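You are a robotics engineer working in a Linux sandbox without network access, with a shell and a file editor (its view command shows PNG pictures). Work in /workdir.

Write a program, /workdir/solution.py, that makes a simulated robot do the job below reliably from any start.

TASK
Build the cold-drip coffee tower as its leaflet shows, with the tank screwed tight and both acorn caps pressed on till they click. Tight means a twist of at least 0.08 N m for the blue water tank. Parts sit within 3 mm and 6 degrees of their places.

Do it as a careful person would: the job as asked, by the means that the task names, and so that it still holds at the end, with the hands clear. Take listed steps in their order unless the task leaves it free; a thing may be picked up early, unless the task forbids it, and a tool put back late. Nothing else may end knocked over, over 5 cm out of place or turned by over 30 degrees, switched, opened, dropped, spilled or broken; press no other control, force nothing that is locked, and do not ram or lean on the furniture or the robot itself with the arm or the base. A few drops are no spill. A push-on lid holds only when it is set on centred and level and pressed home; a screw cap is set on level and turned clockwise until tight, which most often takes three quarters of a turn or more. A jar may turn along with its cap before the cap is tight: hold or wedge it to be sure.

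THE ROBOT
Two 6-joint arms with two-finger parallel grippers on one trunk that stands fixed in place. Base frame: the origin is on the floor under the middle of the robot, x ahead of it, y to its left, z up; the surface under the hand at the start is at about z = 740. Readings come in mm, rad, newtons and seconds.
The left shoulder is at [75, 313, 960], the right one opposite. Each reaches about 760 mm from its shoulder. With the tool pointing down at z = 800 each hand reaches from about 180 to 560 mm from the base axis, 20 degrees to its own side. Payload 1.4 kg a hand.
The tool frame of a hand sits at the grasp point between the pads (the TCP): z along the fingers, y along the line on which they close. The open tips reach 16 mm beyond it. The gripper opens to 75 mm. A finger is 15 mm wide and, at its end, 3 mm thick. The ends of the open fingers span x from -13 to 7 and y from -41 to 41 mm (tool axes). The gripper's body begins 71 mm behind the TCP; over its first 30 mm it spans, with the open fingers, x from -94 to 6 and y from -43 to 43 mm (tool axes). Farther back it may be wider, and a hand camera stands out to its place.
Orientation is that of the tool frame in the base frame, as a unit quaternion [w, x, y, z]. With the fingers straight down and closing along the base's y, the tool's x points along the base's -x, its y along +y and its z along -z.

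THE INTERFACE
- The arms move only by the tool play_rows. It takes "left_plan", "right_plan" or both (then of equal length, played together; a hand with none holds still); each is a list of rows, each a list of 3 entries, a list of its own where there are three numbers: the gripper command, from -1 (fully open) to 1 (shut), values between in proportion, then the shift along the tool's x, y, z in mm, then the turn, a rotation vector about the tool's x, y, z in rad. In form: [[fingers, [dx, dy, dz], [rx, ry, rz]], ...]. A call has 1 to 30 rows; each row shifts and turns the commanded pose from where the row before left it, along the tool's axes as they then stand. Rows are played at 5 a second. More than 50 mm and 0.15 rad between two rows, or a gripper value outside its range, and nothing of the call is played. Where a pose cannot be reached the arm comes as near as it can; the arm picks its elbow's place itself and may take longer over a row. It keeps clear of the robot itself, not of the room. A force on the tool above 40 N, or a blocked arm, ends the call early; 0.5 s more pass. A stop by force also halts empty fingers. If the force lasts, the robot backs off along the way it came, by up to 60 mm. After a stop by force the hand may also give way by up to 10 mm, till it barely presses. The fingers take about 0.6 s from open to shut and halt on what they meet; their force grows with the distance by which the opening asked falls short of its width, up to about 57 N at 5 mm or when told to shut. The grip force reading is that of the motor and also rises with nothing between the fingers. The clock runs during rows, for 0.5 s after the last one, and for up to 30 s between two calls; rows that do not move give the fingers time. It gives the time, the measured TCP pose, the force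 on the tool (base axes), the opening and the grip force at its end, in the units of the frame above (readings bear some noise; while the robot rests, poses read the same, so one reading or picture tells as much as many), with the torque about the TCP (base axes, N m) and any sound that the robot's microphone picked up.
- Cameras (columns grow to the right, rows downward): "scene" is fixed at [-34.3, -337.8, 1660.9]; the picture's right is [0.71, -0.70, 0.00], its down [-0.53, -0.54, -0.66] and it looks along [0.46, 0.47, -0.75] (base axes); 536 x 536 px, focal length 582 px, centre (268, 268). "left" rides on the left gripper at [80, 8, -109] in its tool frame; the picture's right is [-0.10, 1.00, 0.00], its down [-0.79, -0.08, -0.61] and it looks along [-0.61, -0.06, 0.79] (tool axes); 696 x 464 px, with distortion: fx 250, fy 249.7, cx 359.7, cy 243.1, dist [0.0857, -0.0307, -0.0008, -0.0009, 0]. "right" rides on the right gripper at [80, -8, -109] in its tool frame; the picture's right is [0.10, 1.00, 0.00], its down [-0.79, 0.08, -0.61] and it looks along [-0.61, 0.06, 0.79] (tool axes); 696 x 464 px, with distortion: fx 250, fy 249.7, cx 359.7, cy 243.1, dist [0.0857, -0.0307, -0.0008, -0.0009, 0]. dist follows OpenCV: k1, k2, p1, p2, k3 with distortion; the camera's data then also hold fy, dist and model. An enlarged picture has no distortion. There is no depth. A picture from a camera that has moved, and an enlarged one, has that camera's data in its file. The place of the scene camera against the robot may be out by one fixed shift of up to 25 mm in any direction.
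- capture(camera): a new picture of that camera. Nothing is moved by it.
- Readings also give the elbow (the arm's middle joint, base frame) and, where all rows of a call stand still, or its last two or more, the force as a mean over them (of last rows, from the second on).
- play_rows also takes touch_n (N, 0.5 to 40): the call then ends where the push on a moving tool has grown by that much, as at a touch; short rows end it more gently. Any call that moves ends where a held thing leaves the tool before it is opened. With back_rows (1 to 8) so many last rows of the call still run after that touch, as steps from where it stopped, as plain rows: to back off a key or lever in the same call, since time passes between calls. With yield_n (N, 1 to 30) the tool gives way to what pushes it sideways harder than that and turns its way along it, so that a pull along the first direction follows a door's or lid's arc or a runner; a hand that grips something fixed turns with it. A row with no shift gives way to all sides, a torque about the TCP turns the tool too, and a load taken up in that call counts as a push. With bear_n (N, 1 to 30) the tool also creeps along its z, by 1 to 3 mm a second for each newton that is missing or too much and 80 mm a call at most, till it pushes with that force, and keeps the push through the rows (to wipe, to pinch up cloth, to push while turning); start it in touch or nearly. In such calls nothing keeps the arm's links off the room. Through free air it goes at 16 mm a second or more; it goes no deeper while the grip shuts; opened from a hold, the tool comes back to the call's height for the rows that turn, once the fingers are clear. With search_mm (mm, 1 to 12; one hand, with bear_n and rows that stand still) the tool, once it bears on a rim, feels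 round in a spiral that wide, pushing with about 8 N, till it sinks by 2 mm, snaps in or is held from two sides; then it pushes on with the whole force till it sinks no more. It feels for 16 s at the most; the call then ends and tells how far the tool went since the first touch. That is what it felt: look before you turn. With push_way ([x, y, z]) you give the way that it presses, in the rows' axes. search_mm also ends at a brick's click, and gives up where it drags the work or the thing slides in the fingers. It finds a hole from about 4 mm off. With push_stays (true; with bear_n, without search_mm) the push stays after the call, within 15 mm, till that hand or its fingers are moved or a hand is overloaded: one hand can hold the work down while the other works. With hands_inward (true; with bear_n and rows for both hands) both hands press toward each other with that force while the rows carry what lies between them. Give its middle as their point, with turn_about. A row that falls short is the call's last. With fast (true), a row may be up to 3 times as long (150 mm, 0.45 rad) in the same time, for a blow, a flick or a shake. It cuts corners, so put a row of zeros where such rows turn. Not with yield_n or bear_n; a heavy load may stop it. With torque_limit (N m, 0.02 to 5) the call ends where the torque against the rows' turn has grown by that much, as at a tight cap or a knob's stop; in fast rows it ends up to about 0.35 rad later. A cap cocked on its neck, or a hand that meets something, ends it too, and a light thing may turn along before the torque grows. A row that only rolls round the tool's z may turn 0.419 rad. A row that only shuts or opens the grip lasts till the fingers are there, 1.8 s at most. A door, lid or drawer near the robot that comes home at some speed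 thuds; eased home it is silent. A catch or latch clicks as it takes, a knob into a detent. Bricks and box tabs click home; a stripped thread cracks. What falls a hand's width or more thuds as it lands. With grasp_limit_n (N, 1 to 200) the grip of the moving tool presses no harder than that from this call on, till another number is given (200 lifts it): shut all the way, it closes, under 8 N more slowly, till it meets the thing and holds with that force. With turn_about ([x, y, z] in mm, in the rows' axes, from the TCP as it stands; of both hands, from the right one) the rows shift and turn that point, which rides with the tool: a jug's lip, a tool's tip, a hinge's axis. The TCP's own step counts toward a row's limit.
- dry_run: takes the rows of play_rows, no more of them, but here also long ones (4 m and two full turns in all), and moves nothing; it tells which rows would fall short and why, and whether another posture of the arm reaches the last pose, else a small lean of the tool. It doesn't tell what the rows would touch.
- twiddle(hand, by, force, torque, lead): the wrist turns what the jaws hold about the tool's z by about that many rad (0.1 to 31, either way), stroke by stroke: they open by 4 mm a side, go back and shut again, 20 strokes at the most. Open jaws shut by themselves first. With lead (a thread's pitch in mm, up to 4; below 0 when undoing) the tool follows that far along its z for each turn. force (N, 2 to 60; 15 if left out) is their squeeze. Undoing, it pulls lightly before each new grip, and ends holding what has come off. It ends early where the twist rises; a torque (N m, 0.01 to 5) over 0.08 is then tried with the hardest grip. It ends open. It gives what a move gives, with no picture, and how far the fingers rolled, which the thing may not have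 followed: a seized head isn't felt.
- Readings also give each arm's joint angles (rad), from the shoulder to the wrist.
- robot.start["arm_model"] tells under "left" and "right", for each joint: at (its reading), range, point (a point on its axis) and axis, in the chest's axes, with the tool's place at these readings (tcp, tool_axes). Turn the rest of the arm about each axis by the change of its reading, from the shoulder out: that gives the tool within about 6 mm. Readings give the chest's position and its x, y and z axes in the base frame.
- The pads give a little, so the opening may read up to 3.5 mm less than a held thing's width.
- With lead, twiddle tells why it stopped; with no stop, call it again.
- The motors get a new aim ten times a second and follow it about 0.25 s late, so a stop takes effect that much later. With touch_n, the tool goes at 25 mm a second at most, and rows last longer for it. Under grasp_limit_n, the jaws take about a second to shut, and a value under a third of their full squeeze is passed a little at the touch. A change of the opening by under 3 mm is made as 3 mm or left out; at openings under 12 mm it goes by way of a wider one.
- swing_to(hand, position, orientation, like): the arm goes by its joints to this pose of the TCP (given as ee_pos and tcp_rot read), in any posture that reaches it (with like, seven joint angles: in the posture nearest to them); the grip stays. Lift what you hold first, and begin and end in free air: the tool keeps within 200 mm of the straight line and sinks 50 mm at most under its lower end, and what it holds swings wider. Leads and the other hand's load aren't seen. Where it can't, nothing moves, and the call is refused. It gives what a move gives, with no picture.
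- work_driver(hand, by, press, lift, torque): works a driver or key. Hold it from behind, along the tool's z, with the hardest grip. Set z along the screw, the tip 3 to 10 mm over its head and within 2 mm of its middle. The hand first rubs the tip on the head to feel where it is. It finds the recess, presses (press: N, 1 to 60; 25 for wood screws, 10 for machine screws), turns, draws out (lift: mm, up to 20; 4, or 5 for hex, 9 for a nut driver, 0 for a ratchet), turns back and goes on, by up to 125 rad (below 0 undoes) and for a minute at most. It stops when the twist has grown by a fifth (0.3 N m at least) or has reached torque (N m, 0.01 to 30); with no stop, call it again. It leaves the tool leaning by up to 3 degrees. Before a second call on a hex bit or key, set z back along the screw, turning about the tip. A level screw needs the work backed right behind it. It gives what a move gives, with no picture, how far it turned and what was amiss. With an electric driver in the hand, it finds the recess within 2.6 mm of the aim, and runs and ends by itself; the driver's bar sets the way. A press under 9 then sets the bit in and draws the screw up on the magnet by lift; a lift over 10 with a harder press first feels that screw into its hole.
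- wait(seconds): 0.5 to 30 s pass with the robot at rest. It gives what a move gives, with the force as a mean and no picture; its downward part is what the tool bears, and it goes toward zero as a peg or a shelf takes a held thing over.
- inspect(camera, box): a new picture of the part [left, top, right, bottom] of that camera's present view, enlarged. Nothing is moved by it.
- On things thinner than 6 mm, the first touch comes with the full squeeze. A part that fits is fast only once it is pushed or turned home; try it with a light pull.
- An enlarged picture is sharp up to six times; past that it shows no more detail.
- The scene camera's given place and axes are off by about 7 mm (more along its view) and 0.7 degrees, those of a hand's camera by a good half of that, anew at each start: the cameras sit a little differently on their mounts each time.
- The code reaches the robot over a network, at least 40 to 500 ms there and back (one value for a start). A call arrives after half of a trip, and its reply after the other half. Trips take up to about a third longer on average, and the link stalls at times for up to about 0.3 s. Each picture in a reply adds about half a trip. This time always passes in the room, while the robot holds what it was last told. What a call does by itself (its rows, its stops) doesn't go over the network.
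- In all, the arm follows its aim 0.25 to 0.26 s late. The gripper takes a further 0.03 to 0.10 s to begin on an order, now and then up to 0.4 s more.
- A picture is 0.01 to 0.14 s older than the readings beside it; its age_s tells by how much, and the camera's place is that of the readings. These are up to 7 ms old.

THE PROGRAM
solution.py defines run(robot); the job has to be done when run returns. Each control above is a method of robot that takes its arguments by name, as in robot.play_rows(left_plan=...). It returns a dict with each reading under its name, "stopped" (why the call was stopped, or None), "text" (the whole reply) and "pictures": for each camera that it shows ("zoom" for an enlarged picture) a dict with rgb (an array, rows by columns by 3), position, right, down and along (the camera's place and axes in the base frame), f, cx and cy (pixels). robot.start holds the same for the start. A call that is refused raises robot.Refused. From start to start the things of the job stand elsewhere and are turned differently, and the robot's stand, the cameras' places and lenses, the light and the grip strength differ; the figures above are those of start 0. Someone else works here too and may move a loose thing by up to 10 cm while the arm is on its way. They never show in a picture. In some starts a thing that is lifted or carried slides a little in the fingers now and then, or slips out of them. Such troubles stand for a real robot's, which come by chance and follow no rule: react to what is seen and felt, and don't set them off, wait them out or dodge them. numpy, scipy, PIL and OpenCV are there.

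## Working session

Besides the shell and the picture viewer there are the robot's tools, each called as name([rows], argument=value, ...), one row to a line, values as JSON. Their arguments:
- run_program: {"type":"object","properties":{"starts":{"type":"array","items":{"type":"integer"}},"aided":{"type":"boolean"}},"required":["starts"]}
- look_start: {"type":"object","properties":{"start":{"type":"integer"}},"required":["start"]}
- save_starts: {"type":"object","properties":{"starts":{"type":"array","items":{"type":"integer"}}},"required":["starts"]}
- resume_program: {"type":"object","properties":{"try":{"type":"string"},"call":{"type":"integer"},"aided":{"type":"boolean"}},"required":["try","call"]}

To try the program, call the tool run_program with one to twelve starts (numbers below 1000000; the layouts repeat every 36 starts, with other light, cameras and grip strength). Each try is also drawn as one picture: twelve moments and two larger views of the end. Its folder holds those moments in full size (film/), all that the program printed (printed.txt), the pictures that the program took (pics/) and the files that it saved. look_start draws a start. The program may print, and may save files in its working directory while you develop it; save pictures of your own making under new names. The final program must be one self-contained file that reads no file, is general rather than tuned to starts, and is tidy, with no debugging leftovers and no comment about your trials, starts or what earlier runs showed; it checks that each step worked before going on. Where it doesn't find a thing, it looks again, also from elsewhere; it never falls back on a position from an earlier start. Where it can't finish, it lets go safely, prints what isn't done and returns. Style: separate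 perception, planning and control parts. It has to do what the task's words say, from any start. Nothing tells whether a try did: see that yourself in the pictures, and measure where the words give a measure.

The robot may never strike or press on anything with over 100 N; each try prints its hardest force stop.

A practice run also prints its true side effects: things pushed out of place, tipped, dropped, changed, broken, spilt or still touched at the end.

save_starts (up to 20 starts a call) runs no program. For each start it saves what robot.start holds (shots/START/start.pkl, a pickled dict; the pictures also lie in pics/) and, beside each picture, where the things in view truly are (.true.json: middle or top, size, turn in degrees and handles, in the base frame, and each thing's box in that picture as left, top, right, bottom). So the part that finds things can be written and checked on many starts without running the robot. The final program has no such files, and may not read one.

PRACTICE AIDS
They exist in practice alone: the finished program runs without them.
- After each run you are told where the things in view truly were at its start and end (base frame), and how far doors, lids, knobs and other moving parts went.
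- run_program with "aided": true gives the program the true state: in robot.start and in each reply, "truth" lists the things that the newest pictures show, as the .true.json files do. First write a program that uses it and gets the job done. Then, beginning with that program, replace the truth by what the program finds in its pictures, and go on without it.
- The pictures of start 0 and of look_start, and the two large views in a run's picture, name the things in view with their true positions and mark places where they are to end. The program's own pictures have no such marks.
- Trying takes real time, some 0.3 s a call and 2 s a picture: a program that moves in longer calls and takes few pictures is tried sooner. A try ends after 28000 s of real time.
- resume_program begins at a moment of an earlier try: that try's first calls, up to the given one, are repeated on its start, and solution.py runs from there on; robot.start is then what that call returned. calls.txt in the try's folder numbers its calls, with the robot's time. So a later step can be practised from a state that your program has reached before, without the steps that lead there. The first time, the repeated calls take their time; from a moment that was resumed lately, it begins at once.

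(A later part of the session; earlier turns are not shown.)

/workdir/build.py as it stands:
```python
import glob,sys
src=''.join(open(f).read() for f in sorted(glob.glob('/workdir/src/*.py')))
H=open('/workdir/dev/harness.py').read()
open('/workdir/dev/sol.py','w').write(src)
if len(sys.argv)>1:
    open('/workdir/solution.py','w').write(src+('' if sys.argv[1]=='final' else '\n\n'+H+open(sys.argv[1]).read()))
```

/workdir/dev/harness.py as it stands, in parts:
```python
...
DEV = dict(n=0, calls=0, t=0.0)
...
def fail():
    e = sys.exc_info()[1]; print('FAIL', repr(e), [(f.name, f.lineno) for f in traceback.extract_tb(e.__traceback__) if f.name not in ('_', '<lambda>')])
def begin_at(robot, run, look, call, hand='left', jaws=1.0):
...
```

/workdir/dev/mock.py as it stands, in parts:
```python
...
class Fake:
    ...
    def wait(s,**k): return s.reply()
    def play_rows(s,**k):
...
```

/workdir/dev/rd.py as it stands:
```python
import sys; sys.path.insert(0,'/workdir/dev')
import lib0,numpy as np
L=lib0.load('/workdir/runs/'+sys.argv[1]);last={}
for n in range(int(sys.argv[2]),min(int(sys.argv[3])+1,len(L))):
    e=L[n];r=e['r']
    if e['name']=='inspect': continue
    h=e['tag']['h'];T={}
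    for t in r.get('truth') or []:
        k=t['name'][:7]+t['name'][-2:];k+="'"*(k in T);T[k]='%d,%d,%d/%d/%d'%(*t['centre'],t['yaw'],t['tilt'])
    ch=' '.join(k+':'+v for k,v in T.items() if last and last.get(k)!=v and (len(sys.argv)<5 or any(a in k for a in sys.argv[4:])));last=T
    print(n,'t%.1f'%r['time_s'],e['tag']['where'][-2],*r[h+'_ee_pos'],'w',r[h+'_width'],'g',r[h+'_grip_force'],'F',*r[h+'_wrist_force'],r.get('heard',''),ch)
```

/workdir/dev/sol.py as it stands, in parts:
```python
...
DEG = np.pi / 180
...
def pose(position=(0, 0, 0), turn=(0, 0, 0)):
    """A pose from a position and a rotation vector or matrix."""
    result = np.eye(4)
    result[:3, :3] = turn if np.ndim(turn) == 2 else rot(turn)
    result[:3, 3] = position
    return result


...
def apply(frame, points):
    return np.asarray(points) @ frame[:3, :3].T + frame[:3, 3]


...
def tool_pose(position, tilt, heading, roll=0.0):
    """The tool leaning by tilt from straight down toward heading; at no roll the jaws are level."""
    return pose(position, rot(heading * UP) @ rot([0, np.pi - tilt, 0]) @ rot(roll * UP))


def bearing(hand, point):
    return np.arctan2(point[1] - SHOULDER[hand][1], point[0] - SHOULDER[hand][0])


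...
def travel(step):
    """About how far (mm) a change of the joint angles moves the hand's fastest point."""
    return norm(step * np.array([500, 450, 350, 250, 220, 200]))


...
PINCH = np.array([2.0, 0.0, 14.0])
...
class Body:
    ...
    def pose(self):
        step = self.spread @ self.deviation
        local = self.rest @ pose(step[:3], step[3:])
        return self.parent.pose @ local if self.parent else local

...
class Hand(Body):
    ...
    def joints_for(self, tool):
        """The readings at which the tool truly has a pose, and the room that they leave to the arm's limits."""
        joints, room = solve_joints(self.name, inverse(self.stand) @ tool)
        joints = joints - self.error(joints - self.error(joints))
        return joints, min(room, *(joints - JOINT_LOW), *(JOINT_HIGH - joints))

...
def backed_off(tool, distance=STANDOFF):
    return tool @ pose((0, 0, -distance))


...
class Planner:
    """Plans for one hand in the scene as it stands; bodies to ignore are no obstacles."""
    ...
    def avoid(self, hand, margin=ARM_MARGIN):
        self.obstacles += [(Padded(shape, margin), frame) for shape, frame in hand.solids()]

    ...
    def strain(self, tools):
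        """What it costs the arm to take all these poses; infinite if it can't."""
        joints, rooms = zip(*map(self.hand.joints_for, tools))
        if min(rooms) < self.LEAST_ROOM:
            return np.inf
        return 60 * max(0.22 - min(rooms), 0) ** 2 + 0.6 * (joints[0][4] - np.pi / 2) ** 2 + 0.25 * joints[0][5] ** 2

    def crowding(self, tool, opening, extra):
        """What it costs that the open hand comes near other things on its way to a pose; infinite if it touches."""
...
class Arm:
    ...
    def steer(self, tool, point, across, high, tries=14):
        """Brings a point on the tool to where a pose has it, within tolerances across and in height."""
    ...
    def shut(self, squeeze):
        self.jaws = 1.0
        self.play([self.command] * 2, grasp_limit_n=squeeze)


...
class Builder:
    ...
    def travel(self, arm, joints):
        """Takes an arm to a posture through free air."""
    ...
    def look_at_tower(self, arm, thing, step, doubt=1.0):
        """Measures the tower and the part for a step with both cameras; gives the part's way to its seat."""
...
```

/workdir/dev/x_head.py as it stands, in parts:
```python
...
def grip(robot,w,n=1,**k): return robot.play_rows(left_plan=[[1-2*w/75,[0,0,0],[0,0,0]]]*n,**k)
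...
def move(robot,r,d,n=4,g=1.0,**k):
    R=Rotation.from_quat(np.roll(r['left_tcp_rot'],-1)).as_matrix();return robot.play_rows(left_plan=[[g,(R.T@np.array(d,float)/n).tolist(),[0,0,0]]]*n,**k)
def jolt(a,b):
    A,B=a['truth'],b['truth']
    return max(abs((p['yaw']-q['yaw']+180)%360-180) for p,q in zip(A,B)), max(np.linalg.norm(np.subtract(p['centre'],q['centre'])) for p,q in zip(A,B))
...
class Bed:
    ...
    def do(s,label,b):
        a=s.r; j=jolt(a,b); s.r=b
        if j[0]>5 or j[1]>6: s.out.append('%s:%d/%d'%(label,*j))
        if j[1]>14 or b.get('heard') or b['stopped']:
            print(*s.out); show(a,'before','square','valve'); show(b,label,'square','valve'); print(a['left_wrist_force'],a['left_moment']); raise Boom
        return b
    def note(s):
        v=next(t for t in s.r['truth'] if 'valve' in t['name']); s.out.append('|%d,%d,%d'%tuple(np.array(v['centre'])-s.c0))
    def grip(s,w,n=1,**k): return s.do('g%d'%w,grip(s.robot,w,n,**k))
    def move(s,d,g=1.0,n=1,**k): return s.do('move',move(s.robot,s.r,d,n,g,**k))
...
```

resume_program(try="023_start17", call=808, aided=true)

```text
start 17: the program ran to its end; ended at 1292 s after 8 calls; force stops 0; side effects: tower top on the floor; tower valve on the floor; tower tank on the floor; picture: runs/038_start17/film.png
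truly, at the start (base frame, mm): tower base middle [552.0, 209.0, 753.0], turned -73.0 degrees; cork pad middle [428.0, 612.0, 756.0], turned -80.0 degrees; small carafe middle [421.0, 496.0, 770.0], turned -73.0 degrees; carafe funnel middle [453.0, 409.0, 750.0], turned -67.0 degrees; two-pin post middle [671.0, 154.0, 809.0], turned -84.0 degrees; two-pin post middle [677.0, 94.0, 809.0], turned -84.0 degrees; round-hole shelf middle [602.0, 418.0, 757.0], turned -73.0 degrees; brass collar middle [428.0, 320.0, 747.0], turned -86.0 degrees; amber brew cup middle [428.0, 209.0, 770.0], turned -87.0 degrees; stemmed filter middle [412.0, 119.0, 765.0], turned -94.0 degrees; drip dish middle [427.0, 38.0, 747.0], turned -83.0 degrees; socket post middle [683.0, 34.0, 798.0], turned -84.0 degrees; socket post middle [690.0, -26.0, 798.0], turned -84.0 degrees; square-hole shelf middle [691.0, 445.0, 757.0], turned -73.0 degrees; drip valve middle [546.0, 40.0, 772.0], turned -109.0 degrees; tank lid middle [506.0, -183.0, 752.0], turned -53.0 degrees
truly, at the end (base frame, mm): tower base middle [552.0, 209.0, 753.0], turned -73.0 degrees; cork pad middle [552.0, 208.0, 754.0], turned -104.0 degrees; small carafe middle [551.0, 208.0, 789.0], turned -110.0 degrees; carafe funnel middle [552.0, 208.0, 821.0], turned -92.0 degrees; two-pin post middle [536.0, 276.0, 814.0], turned -84.0 degrees; two-pin post middle [572.0, 153.0, 814.0], turned -84.0 degrees; round-hole shelf middle [556.0, 218.0, 856.0], turned -74.0 degrees; brass collar middle [556.0, 218.0, 862.0], turned -107.0 degrees; amber brew cup middle [556.0, 219.0, 875.0], turned -84.0 degrees; drip dish middle [557.0, 220.0, 907.0], turned -57.0 degrees; socket post middle [500.0, 277.0, 907.0],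 turned -71.0 degrees; socket post middle [579.0, 166.0, 915.0], turned -63.0 degrees; square-hole shelf middle [497.0, 218.0, 954.0], turned -66.0 degrees; drip valve middle [496.0, 218.0, 956.0], turned -65.0 degrees; tank lid middle [506.0, -183.0, 752.0], turned -53.0 degrees; acorn cap middle [462.0, 273.0, 944.0], turned -37.0 degrees
```

```bash
cd /workdir && grep -v "steer" runs/038_start17/out.txt | sed 's/ cpu.*off seat/ /; s/tilt.*//' | cut -c1-160 | head -40
```

```text
   shut left 55.5 
   TEXT 6 None ['heard: thud']
OPEN 0 6 [549.0, 208.0, 951.0] [550.0, 225.0, 981.0] thud
```

View /workdir/runs/038_start17/steps.jpg

```text
The path /workdir/runs/038_start17/steps.jpg does not exist. Please provide a valid path.
```

```bash
cd /workdir && echo 0 > tmp/counter && cat dev/x_head.py > solution.py && cat >> solution.py <<'EOF'
def trial(b,k):
    rng=np.random.default_rng(k); b.grip(0,2,grasp_limit_n=1); b.grip(75); b.grip(75,grasp_limit_n=200); g=1-2*53.5/75
    for i in range(32):
        a=rng.uniform(-1.5,1.5)+np.pi*i; d=np.array([7*np.cos(a),7*np.sin(a),rng.uniform(-8,2)]); b.out.append('\n'*(i%8==0))
        b.grip(53.5)
        b.move(d,g); b.move(-0.3*d,g); b.note(); b.out.append('g%.0f'%b.r['left_grip_force']); b.grip(75); b.move(-0.7*d,-1.0)
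EOF
```

```text
(no output)
```

resume_program(try="023_start17", call=808, aided=true)

```text
start 17: the program ran to its end; ended at 1327 s after 37 calls; force stops 0; side effects: none; picture: runs/039_start17/film.png
truly, at the start (base frame, mm): tower base middle [552.0, 209.0, 753.0], turned -73.0 degrees; cork pad middle [428.0, 612.0, 756.0], turned -80.0 degrees; small carafe middle [421.0, 496.0, 770.0], turned -73.0 degrees; carafe funnel middle [453.0, 409.0, 750.0], turned -67.0 degrees; two-pin post middle [671.0, 154.0, 809.0], turned -84.0 degrees; two-pin post middle [677.0, 94.0, 809.0], turned -84.0 degrees; round-hole shelf middle [602.0, 418.0, 757.0], turned -73.0 degrees; brass collar middle [428.0, 320.0, 747.0], turned -86.0 degrees; amber brew cup middle [428.0, 209.0, 770.0], turned -87.0 degrees; stemmed filter middle [412.0, 119.0, 765.0], turned -94.0 degrees; drip dish middle [427.0, 38.0, 747.0], turned -83.0 degrees; socket post middle [683.0, 34.0, 798.0], turned -84.0 degrees; socket post middle [690.0, -26.0, 798.0], turned -84.0 degrees; square-hole shelf middle [691.0, 445.0, 757.0], turned -73.0 degrees; drip valve middle [546.0, 40.0, 772.0], turned -109.0 degrees; tank lid middle [506.0, -183.0, 752.0], turned -53.0 degrees
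truly, at the end (base frame, mm): tower base middle [552.0, 209.0, 753.0], turned -73.0 degrees; cork pad middle [552.0, 208.0, 754.0], turned -104.0 degrees; small carafe middle [551.0, 208.0, 789.0], turned -110.0 degrees; carafe funnel middle [552.0, 208.0, 821.0], turned -92.0 degrees; two-pin post middle [536.0, 272.0, 813.0], turned -62.0 degrees; two-pin post middle [572.0, 149.0, 813.0], turned -85.0 degrees; round-hole shelf middle [555.0, 211.0, 856.0], turned -74.0 degrees; brass collar middle [555.0, 211.0, 861.0], turned -78.0 degrees; amber brew cup middle [556.0, 210.0, 875.0], turned -78.0 degrees; drip dish middle [557.0, 210.0, 906.0], turned -47.0 degrees; socket post middle [538.0, 272.0, 914.0], turned -106.0 degrees; socket post middle [575.0, 150.0, 915.0], turned -88.0 degrees; square-hole shelf middle [558.0, 210.0, 958.0], turned -71.0 degrees; drip valve middle [558.0, 210.0, 957.0], turned -72.0 degrees; tank lid middle [506.0, -183.0, 752.0], turned -53.0 degrees; acorn cap middle [592.0, 246.0, 955.0], turned 170.0 degrees

 |2,0,0 g15  |0,0,0 g16  |0,0,0 g15  |-3,-1,0 g16  g53:9/2 |2,-1,0 g16  |-4,-2,0 g16  |2,0,0 g15 g75:132/33
before t1325.2 550.1 211.2 1023.6 w 55.2 g 14.7   squar:554,209,951/-73/0 drip :554,209,948/-73/1
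g75 t1326.5 549.7 211.8 1021.9 w 75.0 g 0.0 pop, thud  squar:552,211,952/-76/3 drip :552,211,950/-75/7
[0.0, 0.0, 2.5] [-0.04, 0.09, 0.02]
```

```bash
cd /workdir && echo 0 > tmp/counter && cat dev/x_head.py > solution.py && cat >> solution.py <<'EOF'
def trial(b,k):
    robot=b.robot; rng=np.random.default_rng(k); b.grip(0,2,grasp_limit_n=1); b.grip(75); b.grip(75,grasp_limit_n=200); g=1-2*53.5/75
    r=robot.inspect(camera='left',box=[330,110,400,170]); print([t['name'] for t in r['truth']])
    r=robot.capture(camera='left'); print(len(r['truth']),[t['name'] for t in r['truth']][-4:]); b.r=robot.wait(seconds=0.5)
    for i in range(32):
        a=rng.uniform(-1.5,1.5)+np.pi*i; d=np.array([7*np.cos(a),7*np.sin(a),rng.uniform(-8,2)])
        b.grip(53.5); b.move(d,g); r0=b.move(-0.3*d,g); b.note()
        R=[r0,robot.play_rows(left_plan=[[-1,[0,0,0.3],[0,0,0]]])]+[robot.dry_run(left_plan=[[-1,[0,0,1],[0,0,0]]]) for _ in range(6)]
        if max(jolt(r0,r)[0] for r in R if r.get('truth'))>5:
            for r in R: print(r.get('time_s'),r.get('left_width'),r.get('heard',''),' '.join('%s:%d,%d,%d/%d/%d'%(t['name'][:4],*t['centre'],t['yaw'],t['tilt']) for t in r.get('truth') or [] if any(n in t['name'] for n in ('square','valve','water','two-pin'))))
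            return
        b.move(-0.7*d,-1.0)
EOF
```

```text
(no output)
```

resume_program(try="023_start17", call=808, aided=true)

```text
start 17: the program ran to its end; ended at 1391 s after 137 calls; force stops 0; side effects: none; picture: runs/040_start17/film.png
truly, at the start (base frame, mm): tower base middle [552.0, 209.0, 753.0], turned -73.0 degrees; cork pad middle [428.0, 612.0, 756.0], turned -80.0 degrees; small carafe middle [421.0, 496.0, 770.0], turned -73.0 degrees; carafe funnel middle [453.0, 409.0, 750.0], turned -67.0 degrees; two-pin post middle [671.0, 154.0, 809.0], turned -84.0 degrees; two-pin post middle [677.0, 94.0, 809.0], turned -84.0 degrees; round-hole shelf middle [602.0, 418.0, 757.0], turned -73.0 degrees; brass collar middle [428.0, 320.0, 747.0], turned -86.0 degrees; amber brew cup middle [428.0, 209.0, 770.0], turned -87.0 degrees; stemmed filter middle [412.0, 119.0, 765.0], turned -94.0 degrees; drip dish middle [427.0, 38.0, 747.0], turned -83.0 degrees; socket post middle [683.0, 34.0, 798.0], turned -84.0 degrees; socket post middle [690.0, -26.0, 798.0], turned -84.0 degrees; square-hole shelf middle [691.0, 445.0, 757.0], turned -73.0 degrees; drip valve middle [546.0, 40.0, 772.0], turned -109.0 degrees; tank lid middle [506.0, -183.0, 752.0], turned -53.0 degrees
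truly, at the end (base frame, mm): tower base middle [552.0, 209.0, 753.0], turned -73.0 degrees; cork pad middle [552.0, 208.0, 754.0], turned -104.0 degrees; small carafe middle [551.0, 208.0, 789.0], turned -110.0 degrees; carafe funnel middle [552.0, 208.0, 821.0], turned -92.0 degrees; two-pin post middle [537.0, 271.0, 813.0], turned -59.0 degrees; two-pin post middle [574.0, 149.0, 813.0], turned -95.0 degrees; round-hole shelf middle [559.0, 211.0, 855.0], turned -74.0 degrees; brass collar middle [559.0, 211.0, 861.0], turned -109.0 degrees; amber brew cup middle [560.0, 210.0, 874.0], turned -111.0 degrees; drip dish middle [563.0, 211.0, 906.0], turned -77.0 degrees; socket post middle [549.0, 274.0, 913.0], turned -85.0 degrees; socket post middle [584.0, 151.0, 913.0], turned -128.0 degrees; square-hole shelf middle [573.0, 214.0, 951.0], turned -74.0 degrees; drip valve middle [572.0, 213.0, 948.0], turned -74.0 degrees; tank lid middle [506.0, -183.0, 752.0], turned -53.0 degrees; acorn cap middle [557.0, 277.0, 965.0], turned -46.0 degrees
['tower base', 'cork pad', 'small carafe', 'carafe funnel', 'two-pin post', 'two-pin post', 'round-hole shelf', 'brass collar', 'amber brew cup', 'drip dish', 'socket post', 'socket post', 'square-hole shelf', 'drip valve', 'tank lid', 'acorn cap']
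16 ['square-hole shelf', 'drip valve', 'tank lid', 'acorn cap']
1386.3 54.9  two-:533,270,813/-73/1 two-:570,147,813/-84/1 squa:548,206,951/-73/2 drip:548,206,949/-74/4
1388.0 74.9 thud two-:533,274,813/-59/4 two-:572,152,813/-94/4 squa:553,218,952/-73/2 drip:554,218,949/-74/2
None None  two-:537,271,813/-59/5 two-:574,149,813/-95/4 squa:573,214,951/-75/10 drip:572,213,948/-75/10
None None  two-:537,271,813/-59/5 two-:574,149,813/-95/4 squa:573,214,951/-74/10 drip:572,213,948/-74/10
None None  two-:537,271,813/-59/5 two-:574,149,813/-95/4 squa:573,214,951/-74/10 drip:572,213,948/-74/10
None None  two-:537,271,813/-59/5 two-:574,149,813/-95/4 squa:573,214,951/-74/10 drip:572,213,948/-74/10
None None  two-:537,271,813/-59/5 two-:574,149,813/-95/4 squa:573,214,951/-74/10 drip:572,213,948/-74/10
None None  two-:537,271,813/-59/5 two-:574,149,813/-95/4 squa:573,214,951/-74/10 drip:572,213,948/-74/10
|2,0,0 |0,0,0 |1,0,0 |-3,-1,0 |2,-1,0 |-2,-2,0 |3,0,0 |0,-2,0 |1,-1,0 |0,-1,0 |2,-3,0 g53:1/8 |-4,-3,1
```

```bash
cd /workdir && echo 0 > tmp/counter && cat dev/x_head.py > solution.py && cat >> solution.py <<'EOF'
def trial(b,k):
    robot=b.robot; b.grip(0,2,grasp_limit_n=1); b.grip(75)
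    for i in range(50):
        d=(21,-16)[i%2]; b.out.append('\n'*(i%25==0))
        b.do('push',robot.play_rows(left_plan=[[-1,[0,d,0],[0,0,0]]])); b.note()
        b.do('back',robot.play_rows(left_plan=[[-1,[0,-d,0],[0,0,0]]]))
EOF
```

```text
(no output)
```

resume_program(try="023_start17", call=808, aided=true)

```text
start 17: the program ran to its end; ended at 1397 s after 102 calls; force stops 0; side effects: none; picture: runs/041_start17/film.png
truly, at the start (base frame, mm): tower base middle [552.0, 209.0, 753.0], turned -73.0 degrees; cork pad middle [428.0, 612.0, 756.0], turned -80.0 degrees; small carafe middle [421.0, 496.0, 770.0], turned -73.0 degrees; carafe funnel middle [453.0, 409.0, 750.0], turned -67.0 degrees; two-pin post middle [671.0, 154.0, 809.0], turned -84.0 degrees; two-pin post middle [677.0, 94.0, 809.0], turned -84.0 degrees; round-hole shelf middle [602.0, 418.0, 757.0], turned -73.0 degrees; brass collar middle [428.0, 320.0, 747.0], turned -86.0 degrees; amber brew cup middle [428.0, 209.0, 770.0], turned -87.0 degrees; stemmed filter middle [412.0, 119.0, 765.0], turned -94.0 degrees; drip dish middle [427.0, 38.0, 747.0], turned -83.0 degrees; socket post middle [683.0, 34.0, 798.0], turned -84.0 degrees; socket post middle [690.0, -26.0, 798.0], turned -84.0 degrees; square-hole shelf middle [691.0, 445.0, 757.0], turned -73.0 degrees; drip valve middle [546.0, 40.0, 772.0], turned -109.0 degrees; tank lid middle [506.0, -183.0, 752.0], turned -53.0 degrees
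truly, at the end (base frame, mm): tower base middle [552.0, 209.0, 753.0], turned -73.0 degrees; cork pad middle [552.0, 208.0, 754.0], turned -104.0 degrees; small carafe middle [551.0, 208.0, 789.0], turned -110.0 degrees; carafe funnel middle [552.0, 208.0, 821.0], turned -92.0 degrees; two-pin post middle [534.0, 270.0, 813.0], turned -73.0 degrees; two-pin post middle [571.0, 148.0, 813.0], turned -85.0 degrees; round-hole shelf middle [553.0, 209.0, 855.0], turned -73.0 degrees; brass collar middle [553.0, 208.0, 860.0], turned -98.0 degrees; amber brew cup middle [553.0, 208.0, 874.0], turned -88.0 degrees; drip dish middle [554.0, 208.0, 905.0], turned -59.0 degrees; socket post middle [534.0, 270.0, 912.0], turned -73.0 degrees; socket post middle [571.0, 148.0, 912.0], turned -62.0 degrees; square-hole shelf middle [552.0, 208.0, 951.0], turned -73.0 degrees; drip valve middle [552.0, 208.0, 948.0], turned -75.0 degrees; tank lid middle [506.0, -183.0, 752.0], turned -53.0 degrees; acorn cap middle [534.0, 270.0, 966.0], turned -34.0 degrees

 |2,2,0  |-3,-2,0  |2,2,0  |-3,-3,0  |2,2,0  |-3,-3,0  |2,2,0  |-3,-3,0  |2,1,0  |-2,-2,0  |3,2,0  |-2,-2,0  |3,2,0  |-3,-3,0  |3,1,0  |-2,-2,0  |2,1,0  |-2,-2,0  |3,2,0  |-2,-2,0  |3,2,0  |-2,-2,0  |3,1,0  |-2,-2,0  |3,1,0 
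 |-2,-3,0  |3,1,0  |-2,-2,0  |4,2,0  |-2,-2,0  |3,1,0  |-1,-2,0  |4,1,0  |-2,-2,0  |3,1,0  |-2,-3,0  |3,1,0  |-2,-2,0  |3,1,0  |-2,-2,0  |4,1,0  |-2,-2,0  |3,1,0  |-2,-3,0  |4,1,0  |-2,-2,0  |4,1,0  |-2,-3,0  |3,1,0  |-2,-3,0
```

```bash
cd /workdir && ls -d runs/0{09,1[0-6]}_* | tr '\n' ' ' | sed 's/runs\///g'; echo; grep -H "trying again\|^FAIL\|left the\|leaves the\|slip" runs/0{09,1[0-6],23}_*/out.txt 2>/dev/null | sed 's/runs\///; s/\/out.txt//' | cut -c1-120 | grep -v "023.*FAIL" | head -50
```

```text
009_start8 009_start9 010_start8 011_start1 011_start11 011_start8 011_start9 012_start2 012_start5 012_start8 012_start9 013_start2 013_start8 013_start9 014_start2 014_start8 014_start9 015_start10 015_start4 016_start0 016_start11 016_start13 016_start14 016_start17 016_start18 016_start3 016_start4 016_start6 016_start7 
010_start8:FAIL Setback('the right arm stopped: out of reach') [('run', 1572), ('build', 1482), ('bring_over', 1437), ('
011_start1:FAIL Setback('no place to watch from') [('run', 1601), ('build', 1507), ('bring_over', 1450), ('watch', 1426)
011_start11:FAIL Setback("the cork pad can't be put in as it is held") [('run', 1601), ('build', 1507), ('bring_over', 1
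011_start8:FAIL Setback("the cork pad can't be put in as it is held") [('run', 1601), ('build', 1507), ('bring_over', 14
011_start9:FAIL Setback("the cork pad can't be put in as it is held") [('run', 1601), ('build', 1507), ('bring_over', 14
012_start2:FAIL Setback("the acorn cap doesn't go in") [('run', 1753), ('build', 1660), ('insert', 1555)]
012_start5:FAIL Setback("the collar isn't where it was") [('run', 1753), ('build', 1658), ('fetch', 1652), ('pick', 1463
012_start8:FAIL Setback("the valve doesn't go in") [('run', 1753), ('build', 1660), ('insert', 1555)]
012_start9:FAIL Setback("the cup doesn't go in") [('run', 1753), ('build', 1660), ('insert', 1555)]
015_start10:FAIL Setback("the square-hole shelf can't be put down as it is held") [('run', 1956), ('accomplish', 1853), 
015_start4:FAIL Setback('the left arm stopped: out of reach') [('run', 1954), ('survey', 1557), ('follow', 1412), ('play
016_start0:FAIL Setback("the tank doesn't go in") [('run', 1961), ('accomplish', 1858), ('build', 1834), ('insert', 1716
016_start11:   TEXT 645 stopped in row 8 (left hand): the held thing left the tool; the commanded pose is now the measur
016_start11:FAIL Setback('the left arm stopped: stopped in row 8 (left hand): the held thing left the tool; the commande
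016_start13:FAIL Setback("the two-pin post isn't seen at the tower") [('run', 1961), ('accomplish', 1858), ('build', 184
016_start14:FAIL Setback("the two-pin post isn't seen at the tower") [('run', 1961), ('accomplish', 1858), ('build', 184
016_start17:FAIL Setback("the tank doesn't go in") [('run', 1961), ('accomplish', 1858), ('build', 1834), ('insert', 171
016_start18:FAIL Setback('not found: filter') [('run', 1961), ('accomplish', 1861), ('recover', 1853), ('seek', 1590)]
016_start4:FAIL Setback("the tank doesn't go in") [('run', 1961), ('accomplish', 1858), ('build', 1834), ('insert', 1716
016_start6:FAIL Setback("the two-pin post isn't seen at the tower") [('run', 1961), ('accomplish', 1858), ('build', 1841
016_start7:FAIL Setback("the collar isn't seen in the hand") [('run', 1961), ('accomplish', 1858), ('build', 1831), ('fe
023_start13:the tower isn't seen; trying again
023_start14:   TEXT 101 stopped in row 8 (left hand): the held thing left the tool; the commanded pose is now the measur
023_start14:the left arm stopped: stopped in row 8 (left hand): the held thing left the tool; the commanded pose is now 
023_start14:the left arm stopped: stopped in row 1 (left hand): the force on the tool passed its limit at 40 N (the read
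023_start17:the tower isn't seen; trying again
023_start4:the tower isn't seen; trying again
023_start7:   TEXT 325 stopped in row 3 (left hand): the held thing left the tool; the commanded pose is now the measure
023_start7:the left arm stopped: stopped in row 3 (left hand): the held thing left the tool; the commanded pose is now t
023_start7:the tank isn't seen at the tower; trying again
```

```bash
cd /workdir && grep -B7 "TEXT 645" runs/016_start11/out.txt | cut -c1-150; python3 dev/rd.py 016_start11 643 646 | cut -c1-200;  python3 dev/rd.py 023_start14 100 103 caraf | cut -c1-200; python3 dev/rd.py 023_start7 320 326 brass | cut -c1-200; echo; python3 dev/rd.py 016_start6 258 264 two-p | cut -c1-200;  python3 dev/rd.py 016_start14 278 284 two-p | cut -c1-200
```

```text
   shut left 17.4 tilt 48 head -22 hand moved [-0.1 -0.   0.2 -0.   0.   0.2]
  look 88 c635 t905 cpu0.9 socket  sup 0.82 moved [ 1.2  0.6 -0.5 -0.1  0.3  0.1] tower 81 61 48 54 62 69 65 62 85 41 off seat [-0.1 -0.1 -0.2] tilt 0
CHECKPOINT 11 call 635 t 904.9 cpu 73 rss 221 08:03
STEP ('square-hole shelf', 0)
  look 89 c638 t916 cpu0.1 square- sup 0.84 moved [-0.5 -0.4  0.2  0.   0.  -0.2] hand 1.2
   steer 5 True [0.7 0.  0.7] rot [0.1 0.2 0.1]
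   shut left 48.0 tilt 13 head -9 hand moved [ 0.3 -0.4  1.5  0.   0.2  0.1]
   TEXT 645 stopped in row 8 (left hand): the held thing left the tool; the commanded pose is now the measured one ['stopped in row 8 (left hand): the
643 t923.2 nudge 623.2 447.0 766.2 w 61.5 g 0.1 F -9.1 -2.9 0.6  
644 t925.0 shut 623.2 447.3 764.6 w 48.0 g 32.0 F 1.6 1.1 2.4  square-lf:623,451,757/-100/0
645 t928.5 follow 623.7 443.7 809.0 w 0.0 g 0.1 F -2.3 -1.3 -1.1  square-lf:625,452,757/-103/0
100 t138.7 shut 377.5 504.8 776.0 w 53.6 g 16.2 F -0.5 -0.6 0.7  
101 t140.9 follow 377.7 504.3 823.7 w 41.9 g 0.2 F -1.5 -0.9 -1.3  
102 t142.6 recover 377.5 504.6 823.7 w 17.8 g 0.0 F -1.9 -1.8 0.2  
103 t143.6 open 377.9 503.9 823.7 w 31.9 g 0.1 F 0.0 -1.2 0.2  
320 t439.2 nudge 368.7 335.2 762.5 w 68.8 g 0.0 F 3.8 -0.4 -1.3  
321 t440.2 nudge 369.1 334.5 762.7 w 68.8 g 0.0 F 2.5 0.8 -1.6  
322 t442.1 shut 369.1 334.2 762.6 w 55.1 g 24.3 F 1.5 0.5 -0.5  brass car:372,335,748/-101/0
323 t444.3 follow 369.1 334.6 812.5 w 55.1 g 24.0 F 2.0 1.3 -3.3  brass car:372,335,797/-101/0
325 t447.1 follow 403.7 338.9 855.5 w 21.1 g 0.1 F 2.7 -0.4 0.1  brass car:373,350,747/-104/0
326 t448.9 recover 403.9 338.6 855.5 w 0.0 g 9.9 F 2.1 0.4 -0.2  

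258 t337.2 nudge 576.1 152.6 833.1 w 17.0 g 30.3 F 2.9 0.4 1.4  
261 t339.2 shut 576.5 152.3 832.8 w 17.5 g 6.9 F -2.2 0.2 1.1  
262 t340.3 open 577.0 152.1 833.0 w 31.5 g 0.0 F -0.7 0.2 0.4  two-pinst:512,267,817/-95/8 two-pinst':582,152,813/-107/4
263 t342.6 follow 544.1 179.9 866.0 w 31.5 g 0.0 F 3.6 -1.4 -2.2  two-pinst:504,254,820/-72/17 two-pinst':656,31,749/82/90
278 t343.9 nudge 515.6 188.6 821.7 w 16.9 g 27.1 F -4.4 1.0 5.4  
281 t346.3 shut 516.1 188.1 821.8 w 17.5 g 7.0 F -3.2 1.8 4.6  two-pinst:517,184,813/-113/4
282 t347.4 open 513.8 188.6 814.4 w 32.4 g 0.1 F -2.0 -0.1 1.8  two-pinst:494,206,824/-59/25 two-pinst':575,296,813/-88/4
283 t349.6 follow 473.0 217.9 837.0 w 32.4 g 0.1 F 3.2 -0.4 -2.8  two-pinst:451,233,764/-154/109 two-pinst':630,386,749/-90/90
```

```bash
cd /workdir && for r in 040 039 033 031; do tail -n +809 runs/${r}_start17/calls.txt | awk '{if (p) printf "%s%.1f ", ($4=="play_rows"?"":substr($4,1,1)), $2-p; p=$2}' | cut -c1-700; echo; echo; done
```

```text
1.3 1.2 i0.4 c0.7 w1.6 1.3 1.2 1.2 2.2 d0.4 d0.5 d0.3 d0.5 d0.4 d0.5 1.0 1.3 1.2 1.1 1.3 d0.4 d0.4 d0.4 d0.5 d0.4 d0.4 1.1 1.3 1.1 1.2 1.4 d0.4 d0.4 d0.4 d0.4 d0.4 d0.4 1.1 1.3 1.1 1.1 1.3 d0.4 d0.4 d0.4 d0.4 d0.4 d0.4 1.1 1.3 1.1 1.2 1.3 d0.4 d0.5 d0.4 d0.4 d0.4 d0.4 1.1 1.5 1.1 1.2 1.3 d0.4 d0.4 d0.4 d0.4 d0.4 d0.5 1.1 1.3 1.2 1.1 1.8 d0.4 d0.4 d0.4 d0.5 d0.4 d0.4 1.1 1.3 1.1 1.1 1.9 d0.4 d0.5 d0.4 d0.4 d0.4 d0.4 1.2 1.4 1.1 1.2 1.3 d0.4 d0.4 d0.4 d0.5 d0.6 d0.4 1.2 1.3 1.1 1.1 1.3 d0.5 d0.5 d0.4 d0.5 d0.4 d0.4 1.4 1.4 1.2 1.1 1.3 d0.5 d0.4 d0.4 d0.5 d0.5 d0.4 1.2 1.3 1.1 1.1 1.7 d0.4 d0.4 d0.4 d0.4 d0.4 d0.4 


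1.3 1.2 1.4 1.2 1.1 1.3 1.2 1.4 1.2 1.2 1.4 1.1 1.3 1.1 1.1 1.3 1.2 1.4 1.1 1.3 1.4 1.3 1.3 1.1 1.1 1.3 1.1 1.5 1.3 1.2 2.1 1.1 1.3 1.4 1.1 1.3 


1.3 2.8 1.2 1.2 1.1 1.8 1.3 2.7 1.3 1.1 1.1 1.1 1.2 1.2 1.1 1.7 1.1 2.8 1.1 1.1 1.1 1.2 2.2 


1.3 2.8 1.4 2.7 1.4 2.9 1.4 2.7 1.3 2.6 1.3 2.9 1.4 2.5 1.3 2.7 1.3 2.7 1.3 2.7 1.4 2.9 1.1 1.8 1.2 2.7 1.2 1.7 
```

```bash
cd /workdir && sed -n '/^def tool_pose/,/^$/p;/^def bearing/,/^$/p;/^def turned/,/^$/p' src/10_geometry.py; sed -n '/^class Hand/,/^class View/p' src/40_perception.py | head -75; grep -n "JOINT_LOW =\|JOINT_HIGH =\|JOINT_LOW, JOINT_HIGH =" -A1 src/10_geometry.py
```

```text
def turned(frame, turn, centre):
    """The frame turned by a rotation vector about a point, both in base axes."""
    return pose(centre, turn) @ shifted(frame, -np.asarray(centre))

def tool_pose(position, tilt, heading, roll=0.0):
    """The tool leaning by tilt from straight down toward heading; at no roll the jaws are level."""
    return pose(position, rot(heading * UP) @ rot([0, np.pi - tilt, 0]) @ rot(roll * UP))

def bearing(hand, point):
    return np.arctan2(point[1] - SHOULDER[hand][1], point[0] - SHOULDER[hand][0])

class Hand(Body):
    """Where a tool truly is: on its stand, by the joint readings plus their offsets, sag under weight and play."""
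    PLAY = np.array([0.12, 0.08, 0.08, 0.13, 0.13, 0.13]) * DEG
    WEIGHT_CENTRE = (-35.0, 0.0, -100.0)

    def __init__(self, name, start):
        super().__init__(name)
        self.spread = np.diag(self.PLAY)
        self.stand, self.offsets, self.sag, self.lens = np.eye(4), np.zeros(6), np.zeros(6), 1.0
        self.read(start)
        picture = start["pictures"][name]
        axes = Rotation.from_matrix(np.c_[picture["right"], picture["down"], picture["along"]]).as_matrix()
        self.mount = inverse(forward(name, self.joints)) @ pose(picture["position"], axes)

    def read(self, reply):
        turn = Rotation.from_quat(np.roll(reply[f"{self.name}_tcp_rot"], -1)).as_matrix()
        self.joints = solve_joints(self.name, pose(reply[f"{self.name}_ee_pos"], turn))[0]
        self.opening, self.squeeze = reply[f"{self.name}_width"], reply[f"{self.name}_grip_force"]

    def levers(self, joints):
        """The lever (m) of the gripper's weight about each joint."""
        tool, points, axes = chain(self.name, joints)
        return np.cross(apply(tool, self.WEIGHT_CENTRE) - points, axes)[:, 2] / 1000

    def error(self, joints):
        """True joint angles less read ones."""
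        return self.offsets + self.sag * self.levers(joints) + self.spread @ self.deviation

    @property
    def true_joints(self):
        return self.joints + self.error(self.joints)

    @property
    def pose(self):
        return self.stand @ forward(self.name, self.true_joints)

    def joint_twists(self):
        _, points, axes = chain(self.name, self.true_joints)
        return adjoint(self.stand) @ np.vstack([np.cross(points, axes).T, axes.T])

    def twists(self):
        return self.joint_twists() @ self.spread

    def pieces(self, opening):
        """The gripper's solids in tool axes."""
        fingers = [(piece, pose((0, side * opening / 2, 0))) for side in FINGERS for piece in FINGERS[side]]
        return fingers + [(piece, np.eye(4)) for piece in PALM] + [(CAMERA_CASE, self.mount)]

    def solids(self):
        """The solids of the gripper and of the arm's links."""
        tool, points, axes = chain(self.name, self.true_joints)
        ways = unit(np.diff(points[1:5], axis=0))
        links = [pose(point, np.c_[way, axes[1], np.cross(way, axes[1])]) for point, way in zip(points[1:], ways)]
        pieces = [(shape, tool @ frame) for shape, frame in self.pieces(self.opening)]
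        return [(shape, self.stand @ frame) for shape, frame in [*pieces, *zip(LINKS, links)]]

    def joints_for(self, tool):
        """The readings at which the tool truly has a pose, and the room that they leave to the arm's limits."""
        joints, room = solve_joints(self.name, inverse(self.stand) @ tool)
        joints = joints - self.error(joints - self.error(joints))
        return joints, min(room, *(joints - JOINT_LOW), *(JOINT_HIGH - joints))

    def at(self, joints, opening=None):
        """A copy of this hand in another posture."""
        other = copy.copy(self)
        other.joints, other.opening = joints, self.opening if opening is None else opening
        return other


class View:
34:JOINT_LOW = np.array([-2.583, -1.535, 0.035, -1.535, 0.035, -2.059])
35:JOINT_HIGH = np.array([3.019, 2.059, 3.054, 1.535, 3.106, 2.059])
36-FULL_OPENING = 75.0
```

```bash
cd /workdir && (sed '/^def run/,$d' dev/x_head.py; cat <<'EOF'
def run(robot):
    grip(robot,0,2,grasp_limit_n=1); robot.start.update(grip(robot,75))
    B = begin_at(robot, '023_start17', 126, 808, jaws=-1.0); arm = B.arms['right']; step = DEV['step'] = ('tank', 0); tank = B.scene.tower[step]
    try:
        top = B.scene.tower['square-hole shelf', 0]; planner = Planner(B.scene, arm.hand, [B.hands['left']]); planner.avoid(B.hands['left'], 5); opts = []
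        for x, y, sw, tilt, roll in itertools.product((-42, -36, -30), (-14, 14), (-20, -10, 0, 10), (90,), (-90, 90)):
            p = apply(top.pose, (x, y, 5)); tool = tool_pose(p, tilt * DEG, bearing('right', p) + sw * DEG, roll * DEG) @ pose(-PINCH)
            c = planner.strain([tool, backed_off(tool)])
            if np.isfinite(c): opts.append((c + planner.crowding(tool, 22, []), (x, y, sw, roll), tool))
        opts.sort(key=lambda o: o[0]); print([(round(o[0], 1), o[1]) for o in opts[:5]]); tool = opts[0][2]
        if not np.isfinite(opts[0][0]): return
        arm.jaws = 1 - 2 * 22 / 75; B.travel(arm, arm.hand.joints_for(backed_off(tool))[0]); B.look_at_tower(B.arms['left'], tank, step)
        arm.steer(backed_off(tool, 25), PINCH, 2, 1); arm.steer(tool, PINCH, 2, 1); arm.shut(20)
        robot.start.update(robot.wait(seconds=0.5)); b = Bed(robot); rng = np.random.default_rng(0)
        for i in range(40):
            a=rng.uniform(-1.5,1.5)+np.pi*i; d=np.array([7*np.cos(a),7*np.sin(a),rng.uniform(-8,2)]); b.out.append('\n'*(i%16==0))
            b.grip(0,2,grasp_limit_n=12); b.move(d); b.move(-0.3*d); b.note(); b.grip(75); b.move(-0.7*d,-1.0)
        print(*b.out)
    except Exception: fail()
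EOF
) > dev/t3.py; python3 build.py dev/t3.py
```

```text
(no output)
```

resume_program(try="023_start17", call=808, aided=true)

```text
start 17: the program ran to its end; ended at 1405 s after 80 calls; force stops 0; side effects: tower cap0 on the floor; tower top is still touched; picture: runs/042_start17/film.png
truly, at the start (base frame, mm): tower base middle [552.0, 209.0, 753.0], turned -73.0 degrees; cork pad middle [428.0, 612.0, 756.0], turned -80.0 degrees; small carafe middle [421.0, 496.0, 770.0], turned -73.0 degrees; carafe funnel middle [453.0, 409.0, 750.0], turned -67.0 degrees; two-pin post middle [671.0, 154.0, 809.0], turned -84.0 degrees; two-pin post middle [677.0, 94.0, 809.0], turned -84.0 degrees; round-hole shelf middle [602.0, 418.0, 757.0], turned -73.0 degrees; brass collar middle [428.0, 320.0, 747.0], turned -86.0 degrees; amber brew cup middle [428.0, 209.0, 770.0], turned -87.0 degrees; stemmed filter middle [412.0, 119.0, 765.0], turned -94.0 degrees; drip dish middle [427.0, 38.0, 747.0], turned -83.0 degrees; socket post middle [683.0, 34.0, 798.0], turned -84.0 degrees; socket post middle [690.0, -26.0, 798.0], turned -84.0 degrees; square-hole shelf middle [691.0, 445.0, 757.0], turned -73.0 degrees; drip valve middle [546.0, 40.0, 772.0], turned -109.0 degrees; tank lid middle [506.0, -183.0, 752.0], turned -53.0 degrees
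truly, at the end (base frame, mm): tower base middle [552.0, 210.0, 753.0], turned -73.0 degrees; cork pad middle [552.0, 209.0, 754.0], turned -104.0 degrees; small carafe middle [551.0, 209.0, 789.0], turned -110.0 degrees; carafe funnel middle [552.0, 209.0, 821.0], turned -92.0 degrees; two-pin post middle [533.0, 271.0, 813.0], turned -62.0 degrees; two-pin post middle [572.0, 149.0, 813.0], turned -84.0 degrees; round-hole shelf middle [553.0, 210.0, 855.0], turned -72.0 degrees; brass collar middle [543.0, 230.0, 868.0], turned -48.0 degrees; amber brew cup middle [542.0, 231.0, 890.0], turned -26.0 degrees; stemmed filter middle [542.0, 230.0, 889.0], turned -25.0 degrees; drip dish middle [734.0, 363.0, 747.0], turned -11.0 degrees; socket post middle [423.0, 497.0, 749.0], turned -122.0 degrees; socket post middle [573.0, 150.0, 913.0], turned -63.0 degrees; square-hole shelf middle [541.0, 205.0, 950.0], turned -58.0 degrees; drip valve middle [541.0, 206.0, 947.0], turned -59.0 degrees; tank lid middle [506.0, -183.0, 752.0], turned -53.0 degrees
```

```bash
cd /workdir && sed 's/ cpu.*off seat/ /' runs/042_start17/out.txt | cut -c1-200 | head -40
```

```text
[(np.float64(0.6), (-42, 14, 0, 90)), (np.float64(0.6), (-36, 14, 0, 90)), (np.float64(0.6), (-30, 14, 0, 90)), (np.float64(0.6), (-42, 14, -10, 90)), (np.float64(0.6), (-36, 14, -10, 90))]
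  look 1 c3 t1290  [ 0.  -0.2  5.5] tilt 0.4 hand 2.2 1.3
   steer 1 True [-1.8  0.7 -0.6] rot [-0.2 -0.2  0.2]
   steer 1 True [-1.1 -1.  -0. ] rot [-0.3 -0.2  0.2]
   shut right 9.5 tilt 90 head 44 hand moved [-0.4 -0.5  1.  -0.   0.   0.4]

 |1,0,0  |0,0,0  |0,0,0  |0,0,0  |1,0,0  |0,0,0  |0,0,0  |1,0,0  |0,0,0  |0,0,0  |2,-1,0  |1,-1,0  |1,-1,0  |0,0,2 g75:171/899
before t1403.3 547.8 208.0 1015.4 w 55.5 g 10.0   squar:552,209,951/-73/0 drip :552,209,950/-73/1
g75 t1405.2 547.5 201.8 1021.9 w 75.0 g 0.0 pop, thud, thud, thud, thud  squar:541,205,951/-59/1 drip :541,206,949/-59/4
[-3.5, 0.3, 0.0] [0.03, -0.06, -0.05]
FAIL Boom() [('run', 2077), ('grip', 2059), ('do', 2055)]
```

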